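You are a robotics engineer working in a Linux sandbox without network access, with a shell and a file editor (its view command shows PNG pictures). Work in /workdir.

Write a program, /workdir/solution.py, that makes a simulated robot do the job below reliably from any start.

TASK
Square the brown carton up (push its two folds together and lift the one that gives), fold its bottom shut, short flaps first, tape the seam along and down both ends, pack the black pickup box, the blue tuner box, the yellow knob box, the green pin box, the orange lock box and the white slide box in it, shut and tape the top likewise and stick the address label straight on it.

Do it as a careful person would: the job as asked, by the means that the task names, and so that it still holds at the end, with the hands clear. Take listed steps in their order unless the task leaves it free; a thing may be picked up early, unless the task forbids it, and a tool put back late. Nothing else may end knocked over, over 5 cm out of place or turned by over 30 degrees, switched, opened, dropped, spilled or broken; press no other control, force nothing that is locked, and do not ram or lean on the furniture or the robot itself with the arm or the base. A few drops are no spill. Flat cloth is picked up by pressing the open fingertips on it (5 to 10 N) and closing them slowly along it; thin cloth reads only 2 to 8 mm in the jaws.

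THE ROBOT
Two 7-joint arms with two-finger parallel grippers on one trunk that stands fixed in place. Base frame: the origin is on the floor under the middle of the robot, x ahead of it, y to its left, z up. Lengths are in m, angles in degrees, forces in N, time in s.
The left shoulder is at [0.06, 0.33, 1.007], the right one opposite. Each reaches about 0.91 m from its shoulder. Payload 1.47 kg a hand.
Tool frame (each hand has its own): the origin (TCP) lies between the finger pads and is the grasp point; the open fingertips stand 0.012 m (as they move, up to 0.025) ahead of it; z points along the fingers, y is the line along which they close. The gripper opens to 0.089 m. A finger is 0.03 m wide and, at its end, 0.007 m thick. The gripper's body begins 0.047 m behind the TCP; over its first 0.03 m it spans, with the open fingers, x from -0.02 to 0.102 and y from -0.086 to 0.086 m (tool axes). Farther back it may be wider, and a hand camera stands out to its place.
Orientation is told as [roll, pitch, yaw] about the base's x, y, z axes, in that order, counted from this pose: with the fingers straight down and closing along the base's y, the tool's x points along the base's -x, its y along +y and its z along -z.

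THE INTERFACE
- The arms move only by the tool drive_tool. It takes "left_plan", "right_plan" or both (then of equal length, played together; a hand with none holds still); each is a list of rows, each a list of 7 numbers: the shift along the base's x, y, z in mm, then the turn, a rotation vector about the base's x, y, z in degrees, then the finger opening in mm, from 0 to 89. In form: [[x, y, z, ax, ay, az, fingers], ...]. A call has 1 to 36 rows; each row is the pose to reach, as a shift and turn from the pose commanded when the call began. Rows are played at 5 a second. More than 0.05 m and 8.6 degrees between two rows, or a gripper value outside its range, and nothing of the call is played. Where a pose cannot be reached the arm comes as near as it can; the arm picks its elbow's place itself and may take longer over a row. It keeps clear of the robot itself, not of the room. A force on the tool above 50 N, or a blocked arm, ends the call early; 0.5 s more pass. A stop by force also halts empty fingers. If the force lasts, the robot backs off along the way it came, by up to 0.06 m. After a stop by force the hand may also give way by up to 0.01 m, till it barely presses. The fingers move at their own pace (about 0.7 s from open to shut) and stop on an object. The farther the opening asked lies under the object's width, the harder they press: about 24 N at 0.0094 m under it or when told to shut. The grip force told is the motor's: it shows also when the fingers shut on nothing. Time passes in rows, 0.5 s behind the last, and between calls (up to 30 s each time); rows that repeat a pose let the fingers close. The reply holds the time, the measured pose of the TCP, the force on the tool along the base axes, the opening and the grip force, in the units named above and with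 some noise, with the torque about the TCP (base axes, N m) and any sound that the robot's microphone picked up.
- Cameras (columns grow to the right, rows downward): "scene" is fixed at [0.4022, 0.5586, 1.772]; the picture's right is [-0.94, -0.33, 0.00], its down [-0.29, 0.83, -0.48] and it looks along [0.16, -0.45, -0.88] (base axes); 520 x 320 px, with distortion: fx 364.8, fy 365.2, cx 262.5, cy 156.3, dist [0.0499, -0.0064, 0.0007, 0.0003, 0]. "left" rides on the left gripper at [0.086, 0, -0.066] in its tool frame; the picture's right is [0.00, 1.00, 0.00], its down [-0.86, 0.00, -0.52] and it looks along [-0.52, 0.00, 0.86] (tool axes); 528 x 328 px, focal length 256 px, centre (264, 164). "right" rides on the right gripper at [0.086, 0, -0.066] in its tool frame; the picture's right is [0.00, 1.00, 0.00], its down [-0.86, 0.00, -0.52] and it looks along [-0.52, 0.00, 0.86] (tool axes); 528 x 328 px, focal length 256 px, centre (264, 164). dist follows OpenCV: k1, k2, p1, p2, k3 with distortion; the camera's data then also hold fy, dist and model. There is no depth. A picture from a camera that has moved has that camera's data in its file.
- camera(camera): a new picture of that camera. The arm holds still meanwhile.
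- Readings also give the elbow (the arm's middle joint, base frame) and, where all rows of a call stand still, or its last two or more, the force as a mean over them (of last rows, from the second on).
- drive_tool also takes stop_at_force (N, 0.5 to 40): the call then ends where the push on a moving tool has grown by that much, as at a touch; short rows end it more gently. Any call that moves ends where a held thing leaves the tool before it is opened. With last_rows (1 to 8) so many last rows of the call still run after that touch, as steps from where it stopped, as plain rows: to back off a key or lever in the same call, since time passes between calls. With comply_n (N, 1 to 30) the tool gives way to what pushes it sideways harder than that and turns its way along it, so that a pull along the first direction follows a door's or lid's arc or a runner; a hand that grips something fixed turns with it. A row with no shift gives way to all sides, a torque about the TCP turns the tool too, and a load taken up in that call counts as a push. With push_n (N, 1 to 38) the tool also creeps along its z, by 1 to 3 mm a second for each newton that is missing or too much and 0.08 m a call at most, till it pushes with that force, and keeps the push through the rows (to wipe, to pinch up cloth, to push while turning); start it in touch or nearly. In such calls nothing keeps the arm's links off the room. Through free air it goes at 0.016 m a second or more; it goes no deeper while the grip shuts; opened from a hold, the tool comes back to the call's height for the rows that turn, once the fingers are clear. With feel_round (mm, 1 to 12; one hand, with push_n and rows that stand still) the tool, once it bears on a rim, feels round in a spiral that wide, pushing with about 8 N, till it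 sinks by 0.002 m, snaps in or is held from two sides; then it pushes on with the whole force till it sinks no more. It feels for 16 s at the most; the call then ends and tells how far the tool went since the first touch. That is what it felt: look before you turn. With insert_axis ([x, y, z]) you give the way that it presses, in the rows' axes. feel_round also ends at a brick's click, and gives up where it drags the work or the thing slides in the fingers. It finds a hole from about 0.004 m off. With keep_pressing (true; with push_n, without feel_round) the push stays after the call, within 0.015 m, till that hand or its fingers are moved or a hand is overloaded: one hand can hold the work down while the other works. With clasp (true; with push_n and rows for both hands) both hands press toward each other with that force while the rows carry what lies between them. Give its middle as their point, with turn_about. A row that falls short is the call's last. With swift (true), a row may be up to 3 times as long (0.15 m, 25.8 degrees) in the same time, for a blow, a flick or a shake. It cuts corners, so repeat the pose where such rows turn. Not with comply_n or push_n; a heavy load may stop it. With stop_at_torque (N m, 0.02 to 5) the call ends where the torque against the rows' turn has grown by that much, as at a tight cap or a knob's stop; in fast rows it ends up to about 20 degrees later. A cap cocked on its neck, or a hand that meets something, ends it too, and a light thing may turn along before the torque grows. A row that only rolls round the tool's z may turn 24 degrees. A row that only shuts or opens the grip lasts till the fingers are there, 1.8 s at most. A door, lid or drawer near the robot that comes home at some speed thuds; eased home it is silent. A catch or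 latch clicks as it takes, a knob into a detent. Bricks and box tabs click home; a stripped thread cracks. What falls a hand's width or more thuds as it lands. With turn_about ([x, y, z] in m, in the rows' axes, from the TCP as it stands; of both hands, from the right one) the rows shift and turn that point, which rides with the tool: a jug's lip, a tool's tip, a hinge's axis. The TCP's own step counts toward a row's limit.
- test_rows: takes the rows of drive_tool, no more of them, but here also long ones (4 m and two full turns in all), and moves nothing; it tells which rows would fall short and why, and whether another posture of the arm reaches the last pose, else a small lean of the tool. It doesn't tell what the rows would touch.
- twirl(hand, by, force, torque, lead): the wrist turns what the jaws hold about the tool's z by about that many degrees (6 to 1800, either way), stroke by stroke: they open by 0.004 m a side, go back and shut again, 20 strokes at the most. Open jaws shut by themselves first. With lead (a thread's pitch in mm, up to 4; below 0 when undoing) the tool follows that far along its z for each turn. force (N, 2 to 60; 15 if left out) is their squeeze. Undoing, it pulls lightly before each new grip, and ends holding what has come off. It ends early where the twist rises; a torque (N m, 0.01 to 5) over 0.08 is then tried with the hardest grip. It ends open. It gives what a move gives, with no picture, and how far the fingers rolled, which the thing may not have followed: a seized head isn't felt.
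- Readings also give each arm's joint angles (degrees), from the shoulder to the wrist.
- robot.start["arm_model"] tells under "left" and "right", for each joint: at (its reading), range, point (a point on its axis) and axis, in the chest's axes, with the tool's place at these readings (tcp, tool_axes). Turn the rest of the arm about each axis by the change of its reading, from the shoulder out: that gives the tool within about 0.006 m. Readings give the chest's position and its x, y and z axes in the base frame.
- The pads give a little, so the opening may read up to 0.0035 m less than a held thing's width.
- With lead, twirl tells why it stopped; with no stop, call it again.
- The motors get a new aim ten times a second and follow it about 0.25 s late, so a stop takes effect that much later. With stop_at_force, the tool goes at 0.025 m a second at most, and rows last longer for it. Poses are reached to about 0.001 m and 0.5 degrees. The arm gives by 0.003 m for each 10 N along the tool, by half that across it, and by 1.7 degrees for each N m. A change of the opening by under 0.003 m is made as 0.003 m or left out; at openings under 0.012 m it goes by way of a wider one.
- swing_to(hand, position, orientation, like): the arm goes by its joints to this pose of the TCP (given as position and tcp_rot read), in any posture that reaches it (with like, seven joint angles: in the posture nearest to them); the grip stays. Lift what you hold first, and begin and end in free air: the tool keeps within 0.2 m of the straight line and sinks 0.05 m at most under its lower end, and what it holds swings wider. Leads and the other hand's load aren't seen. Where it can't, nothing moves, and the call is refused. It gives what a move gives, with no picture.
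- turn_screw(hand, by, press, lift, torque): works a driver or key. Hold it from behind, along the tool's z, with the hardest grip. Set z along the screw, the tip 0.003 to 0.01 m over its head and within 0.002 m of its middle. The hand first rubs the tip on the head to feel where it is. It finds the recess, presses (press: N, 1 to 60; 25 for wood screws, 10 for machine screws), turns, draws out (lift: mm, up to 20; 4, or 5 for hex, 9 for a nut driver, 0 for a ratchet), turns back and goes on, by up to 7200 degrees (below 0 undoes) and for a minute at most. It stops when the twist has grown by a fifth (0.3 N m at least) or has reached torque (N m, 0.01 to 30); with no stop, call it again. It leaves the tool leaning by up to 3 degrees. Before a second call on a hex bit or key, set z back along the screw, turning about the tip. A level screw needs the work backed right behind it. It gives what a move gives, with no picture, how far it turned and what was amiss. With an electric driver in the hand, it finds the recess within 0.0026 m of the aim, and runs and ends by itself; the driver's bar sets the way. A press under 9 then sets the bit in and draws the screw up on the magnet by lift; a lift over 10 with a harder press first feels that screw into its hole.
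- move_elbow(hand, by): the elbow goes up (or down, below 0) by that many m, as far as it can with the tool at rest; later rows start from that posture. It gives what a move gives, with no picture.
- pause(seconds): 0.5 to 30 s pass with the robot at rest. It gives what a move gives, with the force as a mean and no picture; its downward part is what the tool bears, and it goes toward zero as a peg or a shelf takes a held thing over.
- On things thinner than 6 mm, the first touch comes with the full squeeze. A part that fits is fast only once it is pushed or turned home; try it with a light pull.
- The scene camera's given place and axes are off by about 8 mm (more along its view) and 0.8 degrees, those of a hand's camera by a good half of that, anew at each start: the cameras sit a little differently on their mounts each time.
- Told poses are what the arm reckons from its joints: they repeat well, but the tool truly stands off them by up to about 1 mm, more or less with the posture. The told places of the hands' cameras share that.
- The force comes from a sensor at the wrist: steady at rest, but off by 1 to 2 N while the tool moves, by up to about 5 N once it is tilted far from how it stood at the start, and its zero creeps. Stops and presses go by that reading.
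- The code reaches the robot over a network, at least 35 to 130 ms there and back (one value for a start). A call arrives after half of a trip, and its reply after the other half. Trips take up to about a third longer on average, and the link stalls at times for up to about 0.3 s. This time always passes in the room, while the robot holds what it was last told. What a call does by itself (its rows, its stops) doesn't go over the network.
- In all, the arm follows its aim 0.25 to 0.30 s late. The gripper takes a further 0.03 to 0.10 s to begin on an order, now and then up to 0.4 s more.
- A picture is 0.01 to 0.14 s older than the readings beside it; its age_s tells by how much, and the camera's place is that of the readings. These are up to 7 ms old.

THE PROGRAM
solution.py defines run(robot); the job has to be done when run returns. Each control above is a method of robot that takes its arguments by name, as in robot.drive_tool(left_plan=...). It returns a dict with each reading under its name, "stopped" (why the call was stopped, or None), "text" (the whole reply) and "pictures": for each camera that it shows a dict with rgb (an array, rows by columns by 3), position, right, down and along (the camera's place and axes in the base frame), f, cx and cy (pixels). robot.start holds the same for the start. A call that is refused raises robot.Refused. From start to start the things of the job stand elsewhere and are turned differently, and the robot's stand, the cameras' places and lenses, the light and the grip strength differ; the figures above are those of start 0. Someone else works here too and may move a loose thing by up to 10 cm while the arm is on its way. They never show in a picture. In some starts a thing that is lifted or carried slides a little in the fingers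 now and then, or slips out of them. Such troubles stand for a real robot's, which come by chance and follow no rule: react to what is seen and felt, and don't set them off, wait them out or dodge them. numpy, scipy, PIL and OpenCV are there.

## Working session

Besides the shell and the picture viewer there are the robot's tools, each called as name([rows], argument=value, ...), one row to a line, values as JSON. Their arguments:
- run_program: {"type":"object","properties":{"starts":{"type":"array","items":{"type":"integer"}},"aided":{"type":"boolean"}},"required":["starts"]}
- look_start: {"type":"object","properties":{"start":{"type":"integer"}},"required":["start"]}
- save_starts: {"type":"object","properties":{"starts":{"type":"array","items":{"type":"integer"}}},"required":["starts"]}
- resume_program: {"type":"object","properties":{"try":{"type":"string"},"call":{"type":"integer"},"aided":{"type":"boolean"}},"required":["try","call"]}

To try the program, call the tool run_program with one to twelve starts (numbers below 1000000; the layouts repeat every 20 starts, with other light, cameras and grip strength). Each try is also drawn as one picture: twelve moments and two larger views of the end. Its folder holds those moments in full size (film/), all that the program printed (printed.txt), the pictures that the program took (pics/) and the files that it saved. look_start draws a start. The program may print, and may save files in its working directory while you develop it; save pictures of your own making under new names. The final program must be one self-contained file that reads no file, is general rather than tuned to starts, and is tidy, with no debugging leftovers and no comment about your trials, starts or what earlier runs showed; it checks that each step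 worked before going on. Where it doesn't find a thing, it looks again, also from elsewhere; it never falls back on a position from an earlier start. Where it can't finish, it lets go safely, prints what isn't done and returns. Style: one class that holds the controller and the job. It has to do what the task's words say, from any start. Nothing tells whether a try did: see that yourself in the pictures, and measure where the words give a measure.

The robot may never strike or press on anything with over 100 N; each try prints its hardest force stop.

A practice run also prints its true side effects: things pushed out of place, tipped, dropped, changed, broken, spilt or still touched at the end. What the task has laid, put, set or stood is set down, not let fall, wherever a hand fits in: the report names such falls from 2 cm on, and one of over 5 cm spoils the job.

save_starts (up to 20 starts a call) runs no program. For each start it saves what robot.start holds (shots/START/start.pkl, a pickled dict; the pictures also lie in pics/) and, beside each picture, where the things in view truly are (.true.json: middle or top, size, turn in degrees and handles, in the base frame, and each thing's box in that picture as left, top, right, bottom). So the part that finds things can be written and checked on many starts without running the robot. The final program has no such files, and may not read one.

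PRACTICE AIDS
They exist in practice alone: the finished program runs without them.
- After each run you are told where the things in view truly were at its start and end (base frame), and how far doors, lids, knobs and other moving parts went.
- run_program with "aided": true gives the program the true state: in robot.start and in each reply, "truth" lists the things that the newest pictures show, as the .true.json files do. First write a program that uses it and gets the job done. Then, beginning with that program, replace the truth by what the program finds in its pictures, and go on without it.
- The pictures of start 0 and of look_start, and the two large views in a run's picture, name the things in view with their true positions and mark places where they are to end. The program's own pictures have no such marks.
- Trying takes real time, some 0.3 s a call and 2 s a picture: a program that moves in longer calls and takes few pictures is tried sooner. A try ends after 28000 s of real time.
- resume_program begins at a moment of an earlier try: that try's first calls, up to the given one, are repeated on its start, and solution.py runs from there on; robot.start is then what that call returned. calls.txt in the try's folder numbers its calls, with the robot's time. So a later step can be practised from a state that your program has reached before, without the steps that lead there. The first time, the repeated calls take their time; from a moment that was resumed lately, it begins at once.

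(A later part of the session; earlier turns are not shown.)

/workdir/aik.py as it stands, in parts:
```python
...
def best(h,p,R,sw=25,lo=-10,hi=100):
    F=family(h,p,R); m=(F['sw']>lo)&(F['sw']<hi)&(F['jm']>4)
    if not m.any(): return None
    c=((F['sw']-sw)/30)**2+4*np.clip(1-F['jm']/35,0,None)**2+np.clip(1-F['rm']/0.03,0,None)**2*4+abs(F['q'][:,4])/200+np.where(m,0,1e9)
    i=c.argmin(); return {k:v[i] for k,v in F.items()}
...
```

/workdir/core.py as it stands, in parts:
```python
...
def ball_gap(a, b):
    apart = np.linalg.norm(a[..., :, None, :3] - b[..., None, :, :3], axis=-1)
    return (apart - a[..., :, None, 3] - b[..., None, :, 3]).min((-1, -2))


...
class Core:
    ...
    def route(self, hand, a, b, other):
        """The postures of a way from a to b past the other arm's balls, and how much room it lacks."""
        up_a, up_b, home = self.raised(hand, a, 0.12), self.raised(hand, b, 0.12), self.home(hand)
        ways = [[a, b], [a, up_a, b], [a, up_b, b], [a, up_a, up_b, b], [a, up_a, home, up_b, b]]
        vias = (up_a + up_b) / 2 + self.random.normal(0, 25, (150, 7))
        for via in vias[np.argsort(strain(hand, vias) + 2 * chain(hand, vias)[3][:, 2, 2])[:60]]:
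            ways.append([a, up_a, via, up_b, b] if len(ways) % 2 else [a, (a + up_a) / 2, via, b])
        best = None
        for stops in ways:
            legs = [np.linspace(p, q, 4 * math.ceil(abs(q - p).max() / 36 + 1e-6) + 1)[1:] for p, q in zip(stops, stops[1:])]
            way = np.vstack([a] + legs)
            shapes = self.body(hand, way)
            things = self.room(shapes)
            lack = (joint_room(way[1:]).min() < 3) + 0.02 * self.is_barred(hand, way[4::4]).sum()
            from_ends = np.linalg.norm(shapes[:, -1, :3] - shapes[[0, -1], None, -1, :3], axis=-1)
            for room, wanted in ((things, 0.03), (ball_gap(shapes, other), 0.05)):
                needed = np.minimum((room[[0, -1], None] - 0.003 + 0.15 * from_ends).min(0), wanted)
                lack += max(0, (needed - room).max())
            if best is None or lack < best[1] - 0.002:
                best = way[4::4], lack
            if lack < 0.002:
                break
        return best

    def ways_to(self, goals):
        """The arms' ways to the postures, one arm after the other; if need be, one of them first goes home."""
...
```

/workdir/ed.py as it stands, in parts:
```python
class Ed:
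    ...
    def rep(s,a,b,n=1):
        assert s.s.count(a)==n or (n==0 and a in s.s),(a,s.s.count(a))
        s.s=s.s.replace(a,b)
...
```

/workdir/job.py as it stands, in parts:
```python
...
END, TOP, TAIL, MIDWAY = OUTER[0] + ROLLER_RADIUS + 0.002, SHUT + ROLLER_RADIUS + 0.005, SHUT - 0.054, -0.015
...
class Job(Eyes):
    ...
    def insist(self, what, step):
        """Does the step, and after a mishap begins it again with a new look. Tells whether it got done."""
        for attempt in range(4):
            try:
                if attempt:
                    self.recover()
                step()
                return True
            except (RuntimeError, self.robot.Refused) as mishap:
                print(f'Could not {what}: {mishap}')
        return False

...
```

```bash
cd /workdir && sed -n 481,980p job.py
```

```text
        fingers = lying[1][:, 2] + upright[1][:, 2]
        half_way = (lying[0] + upright[0]) / 2, frame(fingers, np.cross(fingers, Z)), 0
        poses = [lying] + [between(a, b, share) for a, b in ((lying, half_way), (half_way, upright)) for share in (0.25, 0.5, 0.75, 1)]
        hull = (GUN_HULL - self.seat[0]) @ self.seat[1]
        return ([(at_height(tcp, TABLE + 0.02 - (hull @ axes[2]).min()), axes, 0) for tcp, axes, _ in poses]
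                + [self.roller_pose(along, TOP + 0.012) for along in (END + 0.02, MIDWAY)])

    def see_gun_seat(self):
        """Notes how the tape gun sits in the hand. Tells whether that is good enough to work with."""
        slide = self.find_gun_seat()
        if slide is not None:
            self.seat = [part[0] for part in gun_seats(slide[None])]
        return slide is not None and abs(slide[0]) < 0.025 and slide[2] < 0.009 and abs(slide[3]) < 8

    def take_gun(self):
        """Takes the tape gun from below the right hand, and turns it nose down beside the carton."""
        gun = self.refind_gun()
        self.confirm('the tape gun', self.gun[0], gun)
        self.set_gun(gun or self.gun)
        self.go('right', self.gun_grasp(), step=0.02)
        self.hold('right', 0, 19, 25, 'the handle')
        if not self.gun_place or math.dist(self.gun[0], self.gun_place[0]) > 0.025:
            self.gun_place = self.gun
        self.gun_is_out, self.seat = True, (GUN_HELD_AT, GUN_HELD_AXES)
        route = self.gun_route()
        self.set_gun(self.gun_place)
        self.go('right', route[0], step=0.01)
        self.go('right', *route[1:-2], self.roller_pose(END + 0.02, TAIL))
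        if not self.see_gun_seat():
            raise RuntimeError('the tape gun has slid in the fingers')

    def lay_gun_down(self):
        """Takes the tape gun, if the hand has it, back along its route and lets go of it."""
        if self.seat and 'right' in self.busy:
            for last, guard in ((-2, {}), (-3, {'stop_at_force': 8}), (0, {})):
                self.see_gun_seat()
                route, (tcp, axes, _) = self.gun_route(), self.aim['right']
                nearest = np.argmin([math.dist(tcp, pose[0]) + np.linalg.norm(turn_between(axes, pose[1])) / 300 for pose in route])
                self.go('right', *route[last:nearest + 1][::-1], step=0.03, **guard)
            self.go('right', shifted(route[0], -0.03 * Z), step=0.004, stop_at_force=5)
            self.release(45, 'right')
            self.go('right', shifted(backed(self.aim['right'], 0.04), 0.08 * Z))
        self.seat = None

    def put_gun_back(self):
        """Lays the tape gun down, and sees to it that it lies where it was taken from."""
        self.free_hands()
        for _ in range(8):
            if not self.gun_is_out:
                return
            self.see_gun()
            self.gun_is_out = (math.dist(self.gun[0], self.gun_place[0]) > 0.02
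                               or np.linalg.norm(turn_between(self.gun[1], self.gun_place[1])) > 10)
            if self.gun_is_out:
                self.drag_gun()
        raise RuntimeError('the tape gun is not at its place')

    def drag_gun(self):
        """Draws the tape gun over the table until its roll is at its place, and turns it about the roll.

        From its back it is rolled onto its rim, and from there past the point where it tips onto its plate."""
        (centre, axes), hub = self.gun, HUB * [1, 1, 0]
        heading, pitch, roll = Rotation.from_matrix(axes).as_euler('ZYX', degrees=True)
        start, end = (gun[0] + gun[1] @ hub for gun in (self.gun, self.gun_place))
        rolling = wrap((0 if abs(roll) < 45 else math.copysign(35, roll) if abs(roll) < 135 else -100) - roll)
        angle = np.clip(wrap(heading_of(self.gun_place[1][:, 0]) - heading), -90, 90)

        def gun(swing, share):
            turned = Rotation.from_euler('ZYX', vec(heading, pitch, roll) + share * vec(swing, -pitch, rolling), degrees=True).as_matrix()
            return at_height(start + share * (end - start) - turned @ hub, TABLE + 0.002 - (GUN_HULL @ turned[2]).min()), turned

        def room(swing):
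            hull = np.vstack([place + GUN_HULL @ turned.T for place, turned in (gun(swing, 0.5), gun(swing, 1))])
            return block_gap(np.pad(hull, ((0, 0), (0, 1))), self.blocks['carton'])

        def path(hand, option):
            grasp = self.gun_grasp(*option[1:])
            return [backed(grasp, 0.08), grasp] + [carried(opened(grasp, 0), centre, turned @ axes.T, place)
                                                   for place, turned in (gun(option[0], share) for share in np.linspace(0, 1, 5))]

        swings = [angle] if abs(roll) < 45 else sorted(range(-90, 91, 45), key=lambda swing: abs(swing - angle))
        options = [(swing, tilt, camera) for swing in [swing for swing in swings if room(swing) > 0] or swings
                   for tilt in (20, 0, 35, -15) for camera in (1, -1)]
        option = self.enter(path, {'right': options}, **{**AT_THE_GUN, 'roll': 2})['right']
        poses = path('right', option)
        self.go('right', poses[1], step=0.015, stop_at_force=12)
        self.hold('right', 0, 18, 31, 'the handle')
        self.go('right', *poses[2:], step=0.015, angle=5)
        self.set_gun(gun(option[0], 1))
        self.release(42, 'right')
        self.go('right', backed(self.aim['right'], 0.08), step=0.01, loose=True)

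    def tape_half(self):
        """Rolls tape up the right end and past the middle of the seam, while the left hand holds the long flaps down."""
        def hold(option, up, opening=40):
            tilt, camera = option
            axes = frame(sind(tilt) * self.along - cosd(tilt) * Z, camera * self.along)
            return touching(axes, self.on_carton(-0.07, 0, SHUT + up), Z, opening)

        def path(hand, option):
            if hand == 'left':
                return [hold(option, 0.08, 60)] + [hold(option, 0)] * len(route)
            return [shifted(self.gun_grasp(), 0.1 * Z)] + route

        self.put_gun_back()
        self.see_gun()
        self.seat = GUN_HELD_AT, GUN_HELD_AXES
        route = self.gun_route()
        option = self.approach(path, {'left': [(tilt, camera) for camera in (1, -1) for tilt in (30, 40, 20)], 'right': [0]}, **AT_THE_GUN)['left']
        self.go('left', hold(option, 0.05, 60), rest=2)
        bare = self.force('left')
        self.go('left', hold(option, -0.002), step=0.005)
        self.press('left', -Z, 11, bare, 0.0005)
        self.take_gun()
        unloaded = self.force('right')
        self.go('right', self.roller_pose(END + 0.012, TAIL), step=0.01)
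        self.go('right', self.roller_pose(END, TAIL), step=0.006)
        depth = self.roll((END, TAIL), (END, SHUT - 0.005), -self.along, 5.5, unloaded)
        corner = [(END - depth, SHUT + 0.004), (OUTER[0] - 0.002, SHUT + 0.013), (OUTER[0] - 0.005, TOP + 0.003), (OUTER[0] - 0.007, TOP)]
        self.go('right', *[self.roller_pose(*stop) for stop in corner], step=0.003)
        self.roll(corner[-1], (MIDWAY, TOP), -Z, 8, unloaded)
        self.play({'left': [hold(option, 0.012)], 'right': [self.roller_pose(MIDWAY, TOP + 0.012)]}, step=0.008, rest=3)
        print('   flaps push', (self.force('left') - bare).round(1))
        if (self.force('left') - bare)[2] > 3:
            raise RuntimeError('the tape does not hold the flaps down')
        self.set_carton(self.changed(short=90, long=90))

    def end_taping(self):
        self.put_gun_back()
        self.see_carton()

    def roll(self, first, last, direction, force, unloaded):
        """Rolls from first to last (along, up), pressed in by as much as gives the force. Tells how much that is.

        The tape is heard to rip off its roll every few centimetres."""
        rips = self.rips
        depth = self.press('right', direction, force, unloaded, 0.0005 if direction[2] else 0.0015)
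        for along, up in np.linspace(first, last, math.ceil(math.dist(first, last) / 0.026) + 1)[1:]:
            self.go('right', shifted(self.roller_pose(along, up), depth * direction), step=0.006, rest=1)
            push = (unloaded - self.force('right')) @ direction
            print(f'[{1000*along:.0f},{1000*up:.0f} d{1000*depth:.0f} {push:.0f}N{"*" * self.reply["text"].count("rip,") + "*" * ("heard: rip" in self.reply["text"])}]', end=' ')
            depth += self.press('right', direction, force, unloaded, 0.0007)
        print('rips', self.rips - rips)
        if self.rips - rips < math.dist(first, last) // 0.04:
            raise RuntimeError('the tape does not run off its roll')
        return depth

    def turn_carton(self, quarter):
        """Turns the carton across (1) or along (0) its usual heading, with a push at each of two opposite corners.

        The fingertips roll along the walls meanwhile, and bring the carton back toward the work place."""
        (spot, heading), (depth, width) = self.work_place, np.roll(OUTER, quarter)
        drift = at_height(spot - self.middle, 0)
        drift /= max(1, np.linalg.norm(drift) / 0.03)
        turned = self.changed(place=self.middle + drift, heading=heading + 90 * quarter)

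        def pose(hand, option, left, out=-0.002, up=0.0):
            swing, tilt, camera = option
            lean, normal = SIDE[hand] * level(heading + swing), SIDE[hand] * level(heading - left)
            lever = width - 0.028 - 0.012 * math.radians(angle - left)
            point = self.on_carton(0, 0, SHUT - 0.025 + up) + (1 - left / angle) * drift + (depth + out) * normal + lever * np.cross(Z, normal)
            return touching(frame(-sind(tilt) * lean - cosd(tilt) * Z, turn(Z, camera) @ lean), point, normal)

        def path(hand, option):
            return [pose(hand, option, angle, 0.012, 0.06)] + [pose(hand, option, left) for left in np.linspace(angle, 0, 5)]

        angle = wrap(turned[2] - self.heading - 60, 180) + 60
        if angle > 12:
            self.clear_place((self.middle + drift / 2, None, vec(np.linalg.norm(OUTER), 0, OPEN)))
            options = [(swing, tilt, camera) for swing, tilt in ((-45, 25), (-25, 35), (-65, 35), (-20, 50)) for camera in (0, 90, -90, 180)]
            chosen = self.approach(path, dict.fromkeys(HANDS, options))
            self.turning = [self.state, self.changed(heading=turned[2] - angle / 2), turned]
            for stops, step in (([(angle, 0.012)], 0.015), ([(left,) for left in np.linspace(angle, 0, 25)], 0.004), ([(0, 0.012), (0, 0.012, 0.06)], 0.015)):
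                self.both(lambda hand, stop: pose(hand, chosen[hand], *stop), stops, step=step)
            self.turning = []
            self.see_carton(place=turned, heading=turned[2])
        self.set_carton(self.changed(heading=turned[2] + wrap(self.heading - turned[2], 180)))
        if abs(self.heading - turned[2]) > 15:
            raise RuntimeError('the carton has not turned')

    # ------------------------------------------------------------ turning the carton over

    def lay_on_side(self):
        """Clasps the carton's ends and lays it down with its shut bottom away from the robot."""
        if self.lying:
            return
        u, a, pivot, heading = self.along, self.across, self.on_carton(0, 0, 0.006), -90
        to = at_height(self.work_place[0] + 0.035 * level(heading + 90), TABLE + OUTER[1])

        def path(hand, option, gap=-0.006):
            swing, tilt, camera = option
            inward = -SIDE[hand] * u
            axes = frame(cosd(tilt) * (sind(swing) * a - cosd(swing) * Z) + sind(tilt) * inward, camera * inward)
            clasp = touching(axes, pivot - (OUTER[0] + gap) * inward, -inward, 50)
            poses = [shifted(clasp, 0.03 * Z - 0.04 * inward), shifted(clasp, -0.012 * inward), clasp]
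            for share in np.linspace(0, 1, 5):
                rotation = turn(Z, share * (heading - self.heading)) @ turn(u, -90 * share)
                poses.append(carried(clasp, pivot, rotation, at_height(pivot + share * (to - pivot), pivot[2] + 0.04)))
            down = carried(clasp, pivot, rotation, to)
            clear = shifted(down, 0.025 * SIDE[hand] * level(heading))
            return poses + [down, clear, shifted(clear, 0.1 * Z)]

        options = [(swing, *way) for way in ((30, -1), (20, -1), (45, -1), (60, 1), (70, 1)) for swing in (55, 70, 40, 85)]
        laid = self.changed(place=to - 0.006 * level(heading + 90), heading=heading, shear=90, short=0, long=0, lying=True, taped=True)
        self.clear_place(carton_block(laid))
        chosen = self.approach(path, {'left': options, 'right': options})
        poses = {hand: path(hand, chosen[hand]) for hand in HANDS}
        self.turning = [self.state, laid]
        for first, last, step in ((1, 2, 0.02), (2, 3, 0.003), (3, 8, 0.015), (8, 9, 0.008), (9, 11, 0.015)):
            self.play({hand: poses[hand][first:last] for hand in HANDS}, step=step, angle=6)
        self.set_carton(laid)
        self.see_carton()
        if not self.lying:
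            raise RuntimeError('the carton has not turned over')

    def set_upright(self):
        """Takes the lying carton by its upper long flap and stands it on its bottom."""
        spot, heading = self.work_place
        for _ in range(11):
            if np.linalg.norm((spot - 0.005 * Y - SHOULDER['left'])[:2]) < 0.795:
                spot = spot - 0.005 * Y
        self.work_place, upright = (spot, heading), self.changed(place=spot, heading=heading, lying=False)

        def path(hand, option):
            poses = self.pinch_upright(option, 90, at_height(spot, TABLE + SHUT + 0.05), heading)
            return poses + [shifted(poses[-1], -0.035 * Z)]

        ways = {'right': [(0, slant, camera) for slant in (0, -20, 20, -40) for camera in (1, -1)],
                'left': [(-0.02, slant, camera) for slant in (30, 45, 15) for camera in (1, -1)]}
        self.clear_place(carton_block(upright))
        _, hand = self.best_hand(path, ways, carton=0, flaps=0)
        poses = path(hand, self.approach(path, {hand: ways[hand]})[hand])
        self.go(hand, poses[1], step=0.02)
        self.pinch(hand)
        self.turning = [self.state, upright]
        self.go(hand, *poses[3:], step=0.025, angle=6)
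        self.shift(hand, -0.03 * Z, step=0.005, stop_at_force=4)
        self.let_go(hand)
        self.set_carton(upright)
        self.see_carton()
        if self.lying:
            raise RuntimeError('the carton has fallen over')

    # ------------------------------------------------------------ packing

    def box_grasp(self, block, span, side, tilt, offset=0.0):
        """The pose that holds a box across one of its two level axes, with the camera on either side."""
        centre, heading, half = block
        camera = side * level(heading + 90 * (1 - span))
        axes, width = frame(sind(tilt) * camera - cosd(tilt) * Z, camera), 2000 * half[span]
        return centre + offset * camera + (half[2] - 0.014) * Z - axes[:, 2] * tip_lead(width), axes, width

    def carrying_path(self, block, grasp, margin, to, rotation, height):
        """Poses that take up a box, carry it at that height and set it down, turned, with its centre at to."""
        place, wide = carried(grasp, block[0], rotation, to), min(89, grasp[2] + margin)
        start, end = shifted(grasp, height * Z), shifted(place, (height + block[0][2] - to[2]) * Z)
        return [opened(backed(grasp, 0.07), wide), opened(grasp, wide),
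                *[between(start, end, share) for share in np.linspace(0, 1, 5)], place]

    def best_way(self, name, place, path, options, **touched):
        """The lowest cost at which a hand can take the box along the path to the place, and what carry needs for that."""
        cost, hand = self.best_hand(path, dict.fromkeys(HANDS, options), **touched, **{name: 0})
        return cost, (name, place, hand, path, options, touched)

    def packing_way(self, name, block):
        _, span, slot, floor, offset, tilt = BOXES[name]
        place = at_height(self.on_carton(*slot, 0), TABLE + floor + block[2][2]), self.heading + 90 * span, block[2]

        def path(hand, option):
            side, margin = option
            grasp = self.box_grasp(block, span, side, tilt, offset)
            return self.carrying_path(block, grasp, margin, place[0], turn(Z, self.heading + 90 - heading_of(grasp[1][:, 0])), 0.185)

        return self.best_way(name, place, path, [(side, margin) for margin in (20, 11) for side in (1, -1)], carton=2, flaps=2)

    def is_tipped(self, name):
        return self.blocks[name][2][2] != BOXES[name][0][2] / 2

    def moving_way(self, name, keep_clear, later_cost):
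        """The cheapest way to set a box, face up, on a free spot of the table away from the block keep_clear."""
        block, half, tipped = self.blocks[name], vec(*BOXES[name][0]) / 2, self.is_tipped(name)
        others = [other for key, other in self.blocks.items() if key != name] + [keep_clear]
        heading = block[1] + 90 * (block[2][0] != half[0])
        low, high = self.bare_table[:, 0].min(0), self.bare_table[:, 0].max(0)
        places = [(vec(x, y, TABLE + half[2]), heading + angle, half)
                  for x in np.arange(low[0], high[0], 0.025) for y in np.arange(low[1], high[1], 0.025)
                  if cv2.pointPolygonTest(self.bare_table, (x, y), True) > 0.025 for angle in (0, 45, -45, 90)]
        options = [(0, side, 62, 18) for side in (1, -1)] if tipped else [
            (span, side, tilt, margin) for tilt, margin in ((20, 18), (40, 18), (0, 12), (55, 12))
            for span in (1, 0) for side in (1, -1) if half[span] < 0.039]

        def merit(place):
            room = min(apart(place, other) for other in others)
            reach = max(np.linalg.norm((place[0] - SHOULDER[hand])[:2]) for hand in HANDS)
            return min(room, 0.04) + min(apart(place, keep_clear), 0.11) / 3 - max(reach, 0.62) / 5 - (room < 0.006)

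        best = math.inf, None
        for place in sorted(places, key=merit, reverse=True)[:90:3]:
            def path(hand, option, place=place):
                span, side, tilt, margin = option
                grasp = self.box_grasp(block, span, side, tilt)
                rotation = turn(Z, place[1] - heading) @ turn(grasp[1][:, 1], 90 * tipped * np.sign(np.cross(Z, grasp[1][:, 0]) @ grasp[1][:, 1]))
                return self.carrying_path(block, grasp, margin, place[0], rotation, 0.05)

            later = later_cost(place) if merit(place) > -0.5 else math.inf
            if later < 6:
                cost, way = self.best_way(name, place, path, options)
                best = min(best, (cost + later, way), key=lambda one: one[0])
                if best[0] < 5:
                    break
        return best

    def clear_place(self, place):
        """Moves away the boxes that lie where the carton is to go."""
        for name in self.boxes():
            if apart(self.blocks[name], place) < 0.012:
                self.see_box(name)
                print('   clearing', name, apart(self.blocks[name], place))
                cost, way = self.moving_way(name, place, lambda _: 0)
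                if way:
                    self.carry(*way)

    def has_fallen_in(self, name):
        """Whether a box that has left the fingers lies in the carton: seen there whole, or in part and nowhere else."""
        pictures = self.look(self.middle, 0.4, other_way=1)
        found = self.find_box(name, pictures, self.blocks[name][0], (0.2, 0.2))
        inside = top_points((at_height(self.middle, TABLE + 0.03), self.heading, vec(*OUTER, 0)), 40)
        return apart(found or self.blocks[name], self.blocks['carton']) < -0.005 and colour_share(pictures, name, inside, self.panels).mean() > 0.01

    def pack(self, name):
        if name not in self.fallen or not self.has_fallen_in(name):
            self.put_in(name)
        del self.blocks[name]

    def put_in(self, name):
        """Takes the box to its place in the carton; if that suits the arms better, by way of another spot on the table."""
        self.see_box(name)
        cost, way = (math.inf, None) if self.is_tipped(name) else self.packing_way(name, self.blocks[name])
        if cost > 6:
            moving_cost, moving = self.moving_way(name, self.blocks['carton'], lambda place: self.packing_way(name, place)[0])
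            print(f'   {name}: direct {cost:.1f}, relay {moving_cost:.1f}', moving and moving[2])
            if moving_cost < cost:
                self.carry(*moving)
                cost, way = self.packing_way(name, self.blocks[name])
        if cost > 40:
            raise RuntimeError('no hand can take it there')
        self.carry(*way)

    def carry(self, name, place, hand, path, options, touched):
        """Takes the box along the path, sets it down gently and makes sure that it is at its place."""
        poses = path(hand, self.enter(path, {hand: options}, **touched, **{name: 0})[hand])
        self.confirm(f'the {name} box', self.blocks[name][0], self.box_is_at(name, self.pictures(hand), self.blocks[name], 0.007))
        width = poses[-1][2]
        self.go(hand, poses[1], step=0.02, stop_at_force=12)
        self.hold(hand, width - 10, width - 5, width + 3, 'the box')
        self.fallen.add(name)
        poses = [opened(pose, width - 10) for pose in poses]
        try:
            self.go(hand, *poses[2:-1], step=0.025)
            if not self.go(hand, shifted(poses[-1], 0.016 * Z), step=0.02, stop_at_force=8):
                self.go(hand, shifted(poses[-1], -0.008 * Z), step=0.003, stop_at_force=3)
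        finally:
            self.blocks[name] = at_height(self.aim[hand][0], TABLE + place[2][2]), *place[1:]
        self.release(width + 7, hand)
        self.go(hand, opened(poses[-2], width + 7), step=0.02)
        self.blocks[name] = place
        if not self.box_is_at(name, self.pictures(hand), place, 0.012):
            raise RuntimeError(f'the {name} box is not at its place')
        self.fallen.discard(name)

    # ------------------------------------------------------------ the label

    def label_pinch(self, option):
        """The pose that pinches the strip of the label that hangs over the feeder's lip."""
        swing, offset, camera = option
        strip = self.label_axes @ turn(Y, 15)
        axes = strip @ frame(level(swing), camera * level(swing + 90))
        tip = self.label - STRIP / 2 * self.label_axes[:, 0] + strip @ vec(-0.0015 - 0.015 * abs(sind(swing)), offset, 0)
        return tip - tip_lead(0) * axes[:, 2], axes, 0

    def laying_path(self, hand, spot):
        """Poses that set the far edge of the label on the carton and unroll the rest of it about that edge."""
        toward = -SIDE[hand] * self.along
        rotation = turn(Z, heading_of(toward)) @ turn(Y, 35) @ self.label_axes.T
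        edge = spot + 1.5 * STRIP * toward
        arc = [edge + 1.97 * STRIP * (sind(angle) * Z - cosd(angle) * toward) for angle in (50, 40, 30, 20, 11)]
        return [carried(self.label_grasp, self.label - STRIP / 2 * self.label_axes[:, 0], rotation, point) for point in [arc[0] + 0.05 * Z] + arc]

    def peel(self, hand, option):
        """Pinches the label here and there a little above its plane, with a light pull each time. Tells whether it has left its backing."""
        ahead = self.label_axes[:, 0]
        for _ in range(14):
            pinch = self.label_pinch(option + self.random.uniform(-1, 1, 3) * (5, 0.005, 0))
            self.label_grasp = shifted(pinch, self.random.uniform(-0.001, 0.002) * ahead)
            grasp = shifted(self.label_grasp, self.random.uniform(0.0025, 0.005) * Z)
            for _ in range(2):
                self.resync(hand)
                self.go(hand, opened(grasp, 24), step=0.01, rest=2)
            unloaded = self.force(hand)
            self.grip(hand, 0)
            free = abs(self.force(hand) - unloaded)[2] < 1.5
            for by in (0.0015, 0.0025):
                if free:
                    self.shift(hand, -by * ahead, rest=2)
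                    free = abs((self.force(hand) - unloaded) @ ahead) < 1
            print(f'{(1000 * (grasp[0] - pinch[0])[::2]).round(1)} w{self.width(hand):.1f}', end=' ')
            if free and self.width(hand) > 0.1:
                return True
            self.go(hand, grasp)
            self.grip(hand, 24)
        self.go(hand, backed(self.aim[hand], 0.05))
        return False

    def take_label(self):
        def path(hand, option):
            pinch = self.label_pinch(option)
            return [opened(backed(pinch, 0.05), 24), opened(pinch, 24), shifted(pinch, self.label_axes @ vec(-0.03, 0, 0.08))]

        if self.label_hand in self.busy:
            return
        place = self.label
        self.set_label(self.search('the label', lambda pictures, reach: self.find_label(pictures, place, (reach, reach)), place))
        ways = [(-15, 0.012), (15, -0.012), (0, 0), (-28, 0.018), (28, -0.018)]
        for _ in range(3):
            options = [(*way, camera) for way in ways for camera in (1, -1)]
            _, hand = self.best_hand(path, dict.fromkeys(HANDS, options), feeder=0)
            option = self.enter(path, {hand: options}, feeder=0)[hand]
            if self.peel(hand, option):
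                break
            ways.remove(option[:2])
        else:
            raise RuntimeError('the label does not come off its backing')
        self.label_hand, self.busy[hand] = hand, (0.1, 5)
        self.shift(hand, self.label_axes @ vec(-0.02, 0, 0.02), step=0.005)
        self.shift(hand, self.label_axes @ vec(-0.01, 0, 0.06), step=0.015)

    def lay_label(self, hand):
        """Lays the label on the carton, and pins it there with the other hand while the fingers come off its glue."""
        other, toward, spot = HANDS[hand == 'left'], -SIDE[hand] * self.along, self.on_carton(*LABEL_SPOT)
        poses = self.laying_path(hand, spot)

        def pin(option, up):
            tilt, camera = option
            axes = frame(-sind(tilt) * toward - cosd(tilt) * Z, camera * self.across)
            return touching(axes, spot + (0.018 - 0.007 * cosd(tilt) + 0.3 * up) * toward + up * Z, Z)

        def path(which, option):
            return poses if which == hand else [pin(option, 0.07)] * 5 + [pin(option, 0)]

        option = self.approach(path, {hand: [0], other: [(tilt, camera) for tilt in (40, 50) for camera in (1, -1)]})[other]
        self.go(hand, poses[1], step=0.01)
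        self.go(hand, *poses[2:], step=0.004, rest=1)
        self.go(other, pin(option, 0.012), step=0.015, rest=2)
        unloaded = self.force(other)
        self.go(other, pin(option, 0), step=0.003)
        self.press(other, -Z, 8, unloaded, 0.0005)
        self.wait(2)
        self.release(8, hand)
        self.go(hand, backed(self.aim[hand], 0.028), step=0.003)
        self.go(hand, backed(self.aim[hand], 0.06))
        self.go(other, pin(option, 0.07), step=0.015)

    def see_stuck_label(self):
        """The middle of the label on the carton, where it has to lie straight."""
        self.see_carton()
        top = self.on_carton(0, 0, SHUT + 0.001)
        centre, heading, _ = self.search('the label', lambda pictures, _: self.find_label(pictures, top, (0.11, 0.11), 'wood'), top)
        print('   label at', ((centre - top) @ turn(Z, self.heading) * 1000).round(), wrap(heading - self.heading, 180))
        if abs(wrap(heading - self.heading, 90)) > 10:
            raise RuntimeError('the label is askew')
        return at_height(centre, top[2] - 0.001)

    def stick_label(self):
        if self.label_hand in self.busy:
            self.lay_label(self.label_hand)
        self.label = self.see_stuck_label()

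    def smooth_label(self):
        """Presses the label down all over with upright fingertips."""
        def dab(option, along, across, up):
            tilt, camera = option
            axes = frame(sind(tilt) * self.along - cosd(tilt) * Z, camera * self.across)
            return touching(axes, self.label + along * self.along + across * self.across + up * Z, Z)

        def path(hand, option):
            return [dab(option, 0, 0, 0.05), dab(option, -0.022, 0.02, 0), dab(option, 0.022, -0.02, 0)]

        options = [(tilt, camera) for tilt in (0, 8, -8) for camera in (1, -1)]
        _, hand = self.best_hand(path, dict.fromkeys(HANDS, options), carton=0, flaps=0)
        option = self.enter(path, {hand: options}, carton=0, flaps=0)[hand]
        unloaded = self.force(hand)
        for along in (0, 0.011, -0.011, 0.022, -0.022):
            for across in (0.02, -0.02):
                self.go(hand, dab(option, along, across, 0.025), step=0.015)
                self.go(hand, dab(option, along, across, -0.002), step=0.005)
                self.press(hand, -Z, 8, unloaded, 0.0004)
                self.wait(1)
                self.shift(hand, 0.028 * Z, step=0.015)
        self.see_stuck_label()
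```

```bash
cd /workdir && sed -n 252,284p sight.py; cat shadow.py; cat full_shadow.py; cat mkres.py; cat vd.py; cat lg.sh; cat ed.py; ls
```

```text
    too_large = cv2.morphologyEx(cv2.medianBlur(patch, 5), cv2.MORPH_OPEN, np.ones((25, 25)))
    window, best, spots = step * np.dstack(np.meshgrid(*[np.arange(-20, 21)] * 2, 0)), 0, []
    for heading in range(0, 180, 15):
        outside = (abs(window @ turn(Z, heading)) - half)[..., :2].max(2)
        inner, ring = (part / part.sum() for part in (outside < 0, (outside > 0.004) & (outside < 0.024)))
        own, beside = (cv2.filter2D(share, -1, kernel, borderType=cv2.BORDER_CONSTANT)
                       for share, kernel in ((patch - too_large, inner - ring), (around + too_large, ring)))
        best = np.maximum(best, own * (0.3 + beside))
    while len(spots) < 4 and best.max() > max(0.1, 0.5 * spots[0][0] if spots else 0):
        k = np.unravel_index(best.argmax(), best.shape)
        spots.append((best[k], grid[k]))
        best[np.linalg.norm(grid - grid[k], axis=2) < 1.5 * half.max()] = 0
    return spots


def colour_bar(pictures, colour, half_length, middle, reach, others):
    """Centre and direction of the likeliest thin bar of that colour within reach of a point."""
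    random, masks = np.random.default_rng(0), [cv2.GaussianBlur(coloured(picture, colour), (0, 0), 2.5) - 0.35 for picture in pictures]
    grid = np.concatenate(middle + np.stack(np.meshgrid(*(np.arange(-size, size, 0.01) for size in reach)), -1))
    ends = grid.reshape(-1, 3)[random.choice(np.argsort(-colour_share(pictures, colour, grid, others).ravel())[:400], (8000, 2))]
    for spread in (0.004, 0.01, 0.005, 0.002):
        ends = ends + random.normal(0, spread, ends.shape)
        bars = ends.mean(1, keepdims=True) + unit(np.diff(ends, axis=1)) * np.linspace(-half_length, half_length, 13)[:, None]
        votes = sum((in_view(picture, bars, others) * sample(mask, pixels)).sum(1) * np.linalg.norm(pixels[:, 0] - pixels[:, -1], axis=1)
                    for picture, mask in zip(pictures, masks) for pixels in [project(picture, bars)])
        ends = bars[np.argsort(-votes)[:10]][:, [0, -1]].repeat(100, 0)
    return ends[0].mean(0), unit(ends[0, 1] - ends[0, 0])


def rigid_slabs(centres, halves, states):
    """Slabs of a level thing; a state holds its x, y, heading and z."""
    axes = np.stack([level(states[:, 2]), level(states[:, 2] + 90), np.tile(Z, (len(states), 1))], -1)
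    return states[:, None, [0, 1, 3]] + np.array(centres) @ axes.transpose(0, 2, 1), axes[:, None].repeat(len(halves), 1), np.array(halves)
"""Dev harness: runs the job on its own vision, logs it against the truth (if aided) and dumps the pictures."""
import sys,pickle,time,traceback,builtins; sys.path.insert(0,'/workdir')
from job import *
from dev import Dev,BOXNAMES
import eyes
np.set_printoptions(linewidth=200,suppress=True)
class Tap:
    def __init__(s,robot): s.r=robot; s.start=robot.start; s.Refused=robot.Refused; s.n=0; s.raw=[]; s.trace=open('trace.pkl','wb')
    def __getattr__(s,k):
        def f(**a):
            s.n+=1
            try: r=getattr(s.r,k)(**a)
            except s.Refused as e: pickle.dump((s.n,k,a,str(e)),s.trace); raise
            pickle.dump((s.n,k,a,{q:v for q,v in r.items() if q not in('pictures','truth')}),s.trace); s.trace.flush()
            if k=='camera': s.raw.append(r)
            return r
        return f
class Shadow(Dev,Job):
    quiet=False; dump=0; known={}
    def insist(s,what,step):
        names=[w for w,_ in s.steps()]; s.k=names.index(what,getattr(s,'k',-1)+1) if what in names else 99
        s.say('STEP',s.k,what); pickle.dump((s.robot.n,{k:v for k,v in s.__dict__.items() if k not in('robot','reply','lastP','lastpics','infos')}),open(f'snap{s.k:02}.pkl','wb'))
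        if s.k<99 and s.k>=getattr(s,'last_step',99): raise KeyboardInterrupt
        ok=Job.insist(s,what,step)
        if not ok: s.gave_up=what
        return ok
    def end_views(s,tag):
        path=lambda h,o:[view_pose(s.on_carton(SIDE[h]*.08,0,.02),o[0],s.heading+90+SIDE[h]*o[1],o[2],o[3])]
        s.enter(path,{h:[(d,a,e,r) for d,a,e in ((.22,70,35),(.22,55,45),(.2,45,50)) for r in (0,90,-90,180)] for h in HANDS})
        for p in s.pictures(*HANDS): cv2.imwrite(f"view_{tag}_{p['camera']}.png",p['rgb'][:,:,::-1])
        T=s.truth_of(s.lastpics); s.say('label z',T.get('address label',{}).get('centre'),'flaps',[round(t['now']) for n,t in T.items() if 'flap' in n])
    def lay_on_side(s):
        if not s.lying and not getattr(s,'viewed',0): s.viewed=1; s.end_views('bottom')
        Job.lay_on_side(s)
    def finish(s):
        if not hasattr(s,'gave_up'): s.end_views('top')
        Job.finish(s)
    def recover(s): s.mishaps=getattr(s,'mishaps',0)+1; s.say('RECOVER'); Job.recover(s)
    def refind_gun(s):
        r=Job.refind_gun(s); return s.gun_report('regun',s.lastpics,r)
    def carton_is_there(s):
        ok=Job.carton_is_there(s); P=s.lastpics; t,res=s.true_carton(P,s.state); s.keep('there',P,true=t)
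        s.say('BAD'*(not ok),f'd{s.dump} there',ok,np.round(s.scores,2),'' if t is None else f'true off {((t-s.state)[:8]*[1000,1000,1,1,1,1,1,1]).round().astype(int)}'); return ok
    def say(s,*a): print(f"#{s.robot.n} t={s.reply['clock']:.0f}",*a,flush=True)
    def pictures(s,*cams):
        arms=np.vstack([s.body(h)[0] for h in HANDS]); s.robot.raw=[]; P=Job.pictures(s,*cams)
        for p,r in zip(P,s.robot.raw):
            d=r['pictures'][p['camera']]; p['truth']={t['name']:t for t in r.get('truth',[])}
            p['raw']=dict({k:v for k,v in d.items() if k!='rgb'},camera=p['camera'],arms=arms,truth=p['truth'],png=cv2.imencode('.png',d['rgb'])[1])
        s.lastpics=P; return P
    def truth_of(s,P):
        T={}
        for p in P: T.update(p['truth'])
        s.known={**s.known,**T}; return T
    def keep(s,kind,P,**info):
        if getattr(s,'lastP',None) is not P: s.dump+=1; s.lastP=P; s.infos=[]
        s.infos.append(dict(kind=kind,blocks=dict(s.blocks),panels=getattr(s,'panels',None),state=getattr(s,'state',None),**info))
        pickle.dump(dict(clock=s.reply['clock'],infos=s.infos,cameras=s.cameras,pictures=[p['raw'] for p in P]),open(f'look{s.dump:03}.pkl','wb'))
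    def report(s,what,P,r,t,period,**info):
        s.keep(what.split()[0],P,true=t,found=r,**info)
        err='NONE' if r is None else '' if t is None else f"err {(1000*(r[0]-t[0])).round(1)} {wrap(r[1]-t[1],period):.1f}"
        bad=r is None or (t is not None and (np.linalg.norm(r[0]-t[0])>.005 or abs(wrap(r[1]-t[1],period))>4))
        s.say('BAD'*int(bad),f'd{s.dump}',what,np.round(s.scores,2),err,'' if r is None else f'at {r[0][:2].round(3)} {r[1]:.0f}'); return r
    def true(s,P,name,turned=0):
        t=s.truth_of(P).get(name)
        if t and t.get('tilt',0)>4: s.say('TILTED',name,t['tilt'])
        return t and (vec(*t['centre']),t['yaw']+turned)
    def find_label(s,P,*a): return s.report('label',P,Job.find_label(s,P,*a),s.true(P,'address label',90),180,args=a)
    def gun_report(s,what,P,r,**k): s.report(what,P,r and (r[0],heading_of(r[1][:,0])),s.true(P,'red tape gun'),360,**k); return r
    def find_gun(s,P,*a): return s.gun_report('gun',P,Job.find_gun(s,P,*a),args=a)
    def find_fallen_gun(s,P,*a):
        r=s.gun_report('fallen',P,Job.find_fallen_gun(s,P,*a),args=a); r and s.say('ZYX',Rotation.from_matrix(r[1]).as_euler('ZYX',degrees=True).round()); return r
    def find_box(s,n,P,*a): return s.report('box '+n,P,Job.find_box(s,n,P,*a),s.true(P,BOXNAMES[n]),180,name=n,args=a)
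    def box_is_at(s,n,P,block,slack):
        ok=Job.box_is_at(s,n,P,block,slack); s.report(f'is_at {n} {ok}'+' BAD'*(not ok),P,block,s.true(P,BOXNAMES[n]),180,name=n,args=(block,slack)); return ok
    def find_gun_seat(s):
        r=Job.find_gun_seat(s); P=s.lastpics; t=s.truth_of(P).get('red tape gun'); p,R,_=s.measured('right'); s.keep('seat',P,true=t,pose=s.measured('right'))
        if r is not None: at,ax=gun_seats(r[None])
        s.say('BAD'*(r is None),f'd{s.dump} seat',np.round(s.scores,2),r is not None and (r*[1000,1000,1000,1]).round(1),'w',s.width('right'),t and r is not None and f"err {(1000*(-ax[0].T@at[0]-R.T@(vec(*t['centre'])-p))).round(1)}"); return r
    def true_carton(s,P,st):
        r=[s.true_carton1(P,st,k) for k in (0,1)]; return min(r,key=lambda r:r[1]+(abs(wrap(r[0][2]-st[2]))>90)*99 if r[0] is not None else 0)
    def true_carton1(s,P,st,turned):
        T=s.truth_of(P); swap=st[9]; end='top' if swap else 'bottom'; other='bottom' if swap else 'top'
        W=['left','right','back','front'] if swap else ['left','right','front','back']
        if turned: W=[W[1],W[0],W[3],W[2]]
        names=[f'brown carton {w} wall'.replace(' front wall','') for w in W]+[f'brown carton {w} {e} flap' for e in (end,other) for w in W]
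        seen=[k for k,n in enumerate(names) if n in T]; st=st.copy()
        if len(seen)<2: return None,0
        for k in range(4):
            if names[4+k] in T: st[4+k]=T[names[4+k]]['now']
        for w,f in (('left',1),('right',1),('back',-1)):
            if f'brown carton {w} wall' in T:
                a=T[f'brown carton {w} wall']['now']; a=a if f>0 else 180-a; st[3]=180-a if swap else a
        r=least_squares(lambda v:(carton_slabs(vec(*v,*st[3:])[None])[0][0][seen]-[T[names[k]]['centre'] for k in seen]).ravel(),st[:3],x_scale=[.01,.01,1]); st[:3]=r.x
        return st,1000*abs(r.fun).max()
    def find_carton(s,P,guesses,reach):
        r=Job.find_carton(s,P,guesses,reach); t,res=s.true_carton(P,guesses[-1] if r is None else r); k=vec(1000,1000,1,1,1,1,1,1,1,1)
        s.keep('carton',P,true=t,found=r,args=(guesses,reach))
        bad=r is None or res>8 or (t is not None and (abs(r-t)*k>[4,4,2,4,12,12,12,12,1,1]).any())
        s.say('BAD'*int(bad),f'd{s.dump} carton',np.round(s.scores,2),'NONE' if r is None else (r*k).round().astype(int),'' if t is None else f"err {((r-t)*k)[:8].round().astype(int) if r is not None else (t*k).round()}",f'resid {res:.0f}'*int(res>4)); return r
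def main(robot,cls=Shadow,job=lambda s:s.run()):
    out=sys.stdout; sys.stdout=open('log.txt','w',buffering=1); s=cls(Tap(robot)); t=time.time()
    try: job(s); end='gave up at '+s.gave_up if hasattr(s,'gave_up') else 'finished'
    except KeyboardInterrupt: end='paused'
    except Exception as e: traceback.print_exc(file=sys.stdout); end=f'FAILED {e!r}'
    s.say(end); sys.stdout=out; print(end,f"mishaps {getattr(s,'mishaps',0)} call {s.robot.n} t={s.reply['clock']:.0f} real {time.time()-t:.0f} cpu {time.process_time():.0f}")

def resume(robot,snap,last=99,cls=Shadow):
    def job(s):
        n,d=pickle.load(open(snap,'rb')); k=d['k']; [d.pop(x,0) for x in ('last_step','gave_up','mishaps')]; s.__dict__.update(d); s.k=k-1; s.robot.n+=n; [setattr(s,g,(v[0],turn(Z,v[1]))) for g in ('gun','gun_place') for v in [getattr(s,g)] if v and np.ndim(v[1])==0]; s.last_step=last; s.run(k)
    main(robot,cls,job)
import sys; sys.path.insert(0,'/workdir')
import shadow
def run(robot): shadow.main(robot)
"""python mkres.py RUNDIR STEP [LAST]: writes a solution.py that resumes at that step; prints the call."""
import sys,pickle,glob; sys.path.insert(0,'/workdir')
d=glob.glob(f'/workdir/runs/{sys.argv[1]}*')[0]; f=f'{d}/snap{int(sys.argv[2]):02}.pkl'
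open('/workdir/solution.py','w').write(f"import sys; sys.path.insert(0,'/workdir')\nimport shadow\ndef run(robot): shadow.resume(robot,{f!r},{(sys.argv[3:]+[99])[0]})\n")
print(d[9:],'call',pickle.load(open(f,'rb'))[0])
import pickle,glob,cv2,numpy as np
from mont import mont
def load(f):
    d=pickle.load(open(f,'rb'))
    for p in d['pictures']: p['rgb']=cv2.imdecode(p['png'],1)
    return d
def bgr(p): return np.ascontiguousarray(p['rgb'][:,:,::-1])
import os,sight
from sight import *
def cal(run):
    f=f'{run}/cal.pkl'
    if not os.path.exists(f): 
        P=[develop(p,p['camera'],p['arms']) for p in load(f'{run}/look001.pkl')['pictures']]
        for p in P: p['wood']=wood_colour([q for q in P if q['camera']==p['camera']])
        E=mount_errors(P)
        pickle.dump({c:(E[c],wood_colour([p for p in P if p['camera']==c])) for c in E},open(f,'wb'))
    return pickle.load(open(f,'rb'))
def look(f):
    d=load(f); E=cal(os.path.dirname(f)); P=[develop(p,p['camera'],p['arms']) for p in d['pictures']]
    for p,q in zip(P,d['pictures']): mount(p,E[p['camera']][0]); p['wood']=E[p['camera']][1]; p['truth']=q.get('truth')
    return P,d['infos']
def overlay(p,slabs,scale=2,crop=True,edges=None,im=None):
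    c,a,h=slabs; c,a=c[0],a[0]; k,pl,pc=edges or slab_edges(h,.004); pts=c[k]+np.einsum('mij,mj->mi',a[k],pl); seen=in_view(p,pts[None],(c,a,h))[0]
    im=cv2.resize(np.uint8(255*(bgr(p)/255)**.7) if im is None else im,None,fx=scale,fy=scale,interpolation=cv2.INTER_CUBIC); u=(project(p,pts)+.5)*scale-.5
    for x,y in u[seen].round().astype(int): im[y,x]=(255,255,0)
    if crop:
        x0,y0=np.clip(u.min(0)-20,0,None).astype(int); x1,y1=np.clip(u.max(0)+20,30,None).astype(int); im=im[y0:y1,x0:x1]
    return im if im.size else np.zeros((8,8,3),np.uint8)
def dump(f):
    """Pictures and infos of a shadow dump, and an Eyes in the state it had."""
    from job import Job
    d=load(f); s=Job.__new__(Job); s.cameras=d['cameras']
    P=s.corrected([develop(p,p['camera'],p['arms']) for p in d['pictures']])
    for p,q in zip(P,d['pictures']): p['truth']=q['truth']
    return P,d['infos'],s
def restore(s,i):
    s.blocks=dict(i['blocks']); s.panels=i['panels']; s.state=i['state']; s.fallen=set(); return s
def crop(p,point,r=.06,size=120,mask=None):
    u=project(p,point); k=p['f']*r/np.linalg.norm(point-p['place']); M=np.float32([[size/2/k,0,size/2-u[0]*size/2/k],[0,size/2/k,size/2-u[1]*size/2/k]])
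    im=bgr(p).copy()
    if mask is not None: im[mask>0]=(255,0,255)
    im[~p['clear']]//=2
    return cv2.warpAffine(im,M,(size,size),flags=cv2.INTER_CUBIC)
#!/bin/bash
# lg.sh RUNGLOB : the trouble lines of the logs
for d in runs/$1*; do echo "== ${d#runs/}"; grep -a 'BAD\|Could not\|refused\|lacks\|stop:\|TILTED\|!!\|NOT \|FAILED\|Error\|posture asked\|text:' $d/log.txt | grep -av 'stops so far[^,]*, the hardest at [0-9]* N.\]' | grep -av "text: \['heard: snap'\]" | grep -av "${V:-zzzz}" | cut -c1-${W:-190} | head -${N:-9}; done
class Ed:
    def __init__(s,f): s.f=f; s.s=open(f).read()
    def rep(s,a,b,n=1):
        assert s.s.count(a)==n or (n==0 and a in s.s),(a,s.s.count(a))
        s.s=s.s.replace(a,b)
    def cut(s,a,b,new):
        """Replaces from a up to (not including) b."""
        assert s.s.count(a)==1,(a,s.s.count(a)); i=s.s.index(a); j=s.s.index(b,i+1) if b else len(s.s); s.s=s.s[:i]+new+s.s[j:]
    def __enter__(s): return s
    def __exit__(s,t,*a):
        if t is None: open(s.f,'w').write(s.s)
__pycache__
aik.py
base.py
core.py
dev.py
dry.py
drypack.py
ed.py
exp_square.py
eyes.py
fake.py
full_aided.py
full_shadow.py
geo.py
guns.pkl
job.py
kin.py
label_resume.py
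lg.sh
m.png
m1.png
m2.png
mkres.py
mont.py
old
pics
pinches.pkl
pretape.pkl
runs
shadow.py
shots
sight.py
solution.py
start0
steps.py
swings.pkl
t1.py
t10.py
t11.py
t12.py
t13.py
t14.py
t15.py
t16.py
t17.py
t18.py
t19.py
t2.py
t20.py
t21.py
t22.py
t23.py
t24.py
t25.py
t26.py
t27.py
t28.py
t29.py
t3.py
t30.py
t31.py
t32.py
t33.py
t34.py
t35.py
t36.py
t37.py
t38.py
t39.py
t4.py
t40.py
t5.py
t6.py
t7.py
t8.py
t9.py
t_box.py
t_cal.py
t_cal2.py
t_carton.py
t_eyes.py
t_flat.py
t_gun.py
t_held.py
tr.py
v
vd.py
```

```bash
cd /workdir && cat > /tmp/e.py <<'EOF'
from ed import Ed
with Ed('core.py') as e:
    e.rep("""            if lack < 0.002:
                break
        return best

    def ways_to""","""            if lack < 0.002:
                break
        return best[0], best[1] + max(0, 0.015 - ball_gap(shapes[-1], other[0]))

    def ways_to""")
with Ed('job.py') as e:
    e.rep("for attempt in range(4):","for attempt in range(8):")
    e.rep("(OUTER[0] - 0.005, TOP + 0.003), (OUTER[0] - 0.007, TOP)]","(OUTER[0] - 0.007, TOP + 0.003), (OUTER[0] - 0.012, TOP)]")
EOF
PYTHONPATH=. python /tmp/e.py; cat t39.py; python t39.py 'runs/096*' | head -30; cat t40.py; python t40.py | tail -30
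```

```text
from tr import *
import collections
for d in sorted(glob.glob(sys.argv[1])):
    T=[t for t in trace(d) if isinstance(t[3],dict) and 'right_position' in t[3]]; out=[]
    for i,(n,k,a,r) in enumerate(T):
        if k=='drive_tool' and 'left_plan' not in a and 9<=len(a.get('right_plan',[]))<=18 and .02<r['right_grip_width']<.024 and len(T[i-1][2].get('right_plan',[])) in (2,6) and 15<a['right_plan'][-1][2]<30 and any('rip' in str(t[3].get('heard')) for t in T[i-4:i]):
            c=lambda ts:sum(str(t[3].get('heard')).count('rip') for t in ts)
            j=i+1
            while len(T[j][2].get('right_plan',[]))==2: j+=1
            e=j
            while 'left_plan' not in T[e][2] and T[e][1]=='drive_tool': e+=1
            df=vec(*T[j-1][3]['right_ft_force'])-r['right_ft_force']
            out.append(f"{c(T[i-8:i])}+{c(T[i:i+1])}+{c(T[i+1:j])}+{c(T[j:e])} h{np.hypot(*df[:2]):.1f}")
    print(d[5:],' | '.join(out))
096_start41 2+1+0+5 h0.9 | 2+1+0+5 h0.8 | 3+1+0+5 h0.6 | 4+1+0+5 h0.7
096_start42 2+1+0+5 h0.5 | 2+1+0+5 h0.9 | 4+1+0+5 h0.6 | 4+1+0+5 h0.6
096_start43 2+1+0+5 h0.5 | 2+1+0+5 h0.6 | 4+1+0+5 h0.5 | 4+1+0+5 h0.4
096_start46 2+1+0+5 h0.6 | 2+1+0+5 h0.6 | 4+1+0+5 h0.4 | 4+1+0+5 h1.0
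096_start48 2+0+1+5 h0.1 | 2+1+0+5 h0.8
096_start51 2+1+0+5 h0.9 | 2+1+0+5 h1.4 | 4+0+1+5 h0.6 | 3+1+0+5 h0.4
096_start52 2+1+0+5 h0.2 | 2+1+0+5 h0.7 | 4+1+0+5 h0.7 | 4+1+0+5 h0.9
096_start55 2+1+0+5 h1.1 | 2+0+1+0 h4.6 | 2+1+0+0 h4.1 | 2+1+0+5 h0.6 | 4+1+0+5 h0.9 | 4+0+1+5 h1.3
096_start56 
096_start58 2+1+0+5 h0.8 | 2+1+0+5 h1.2 | 4+1+0+5 h0.6
from tr import *
import re
for d in sorted(glob.glob('runs/09[36]*')):
    L=open(d+'/log.txt').read()
    m=re.search(r'STEP 21 .*?\n.*?bend_long_flaps: (.*?) cost.*?#(\d+) [^\n]*there[^\n]*\n(.*?)\n',L,re.S)
    if not m: continue
    n=int(m.group(2)); T={t[0]:t for t in trace(d)}
    r=T[n+2][3]; r0=T[n+1][3]
    print(d[5:],m.group(1),r['stopped'] and r['stopped'][:60],[(vec(*r[h+'_ft_force'])-r0[h+'_ft_force']).round(1) for h in HANDS])
093_start44 [(-0.03, 40.0, 1.0), (-0.03, 25.0, 1.0)] None [array([ 1.6, -0.8,  1.5]), array([ 2.3, -0.4,  7.9])]
093_start45 [(-0.03, 40.0, 1.0), (-0.03, 25.0, 1.0)] None [array([3.5, 2.2, 5.1]), array([-3.3, -0.6,  5.7])]
093_start48 [(-0.03, 30.0, 1.0), (-0.03, 35.0, -1.0)] stopped in row 9 (right hand): the force on the tool changed [array([ 1.1, -1.5, -0.5]), array([ 0. , -1.7,  0.6])]
093_start50 [(-0.03, 30.0, 1.0), (-0.03, 35.0, -1.0)] None [array([2.8, 0.7, 4.2]), array([ 1.6, -0.3,  8.3])]
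093_start53 [(-0.03, 30.0, 1.0), (-0.03, 35.0, -1.0)] None [array([3. , 1. , 3.6]), array([ 1.5, -0.1,  8.8])]
096_start41 [(-0.03, 30.0, 1.0), (-0.03, 35.0, -1.0)] stopped in row 9 (right hand): the force on the tool changed [array([0.8, 1.5, 1.1]), array([ 1.7, -0.3, -0.4])]
096_start42 [(-0.03, 30.0, 1.0), (-0.03, 35.0, 1.0)] None [array([2.6, 1.1, 3.6]), array([ 0.7, -0.3,  9.4])]
096_start43 [(-0.03, 30.0, 1.0), (-0.03, 35.0, -1.0)] stopped in row 9 (right hand): the force on the tool changed [array([-0.7, -0.5, -1.4]), array([ 2.7,  0.2, -1.7])]
096_start46 [(-0.03, 40.0, 1.0), (-0.03, 25.0, 1.0)] None [array([2.3, 3.1, 5.3]), array([-3.7, -1.2,  6.5])]
096_start51 [(-0.03, 40.0, 1.0), (-0.03, 25.0, 1.0)] None [array([2. , 0.3, 1.2]), array([0.5, 3.2, 2.7])]
096_start52 [(-0.03, 40.0, 1.0), (-0.03, 35.0, -1.0)] None [array([ 1.7, -0.9,  1.1]), array([-4. , -0.1,  6.4])]
096_start55 [(-0.03, 40.0, 1.0), (-0.03, 35.0, -1.0)] None [array([2.6, 0.7, 2.5]), array([-2.5, -1.2,  6.6])]
096_start58 [(-0.03, 30.0, 1.0), (-0.03, 35.0, -1.0)] stopped in row 9 (right hand): the force on the tool changed [array([0.7, 0.2, 2.3]), array([ 1.6, -0.9, -0.6])]
```

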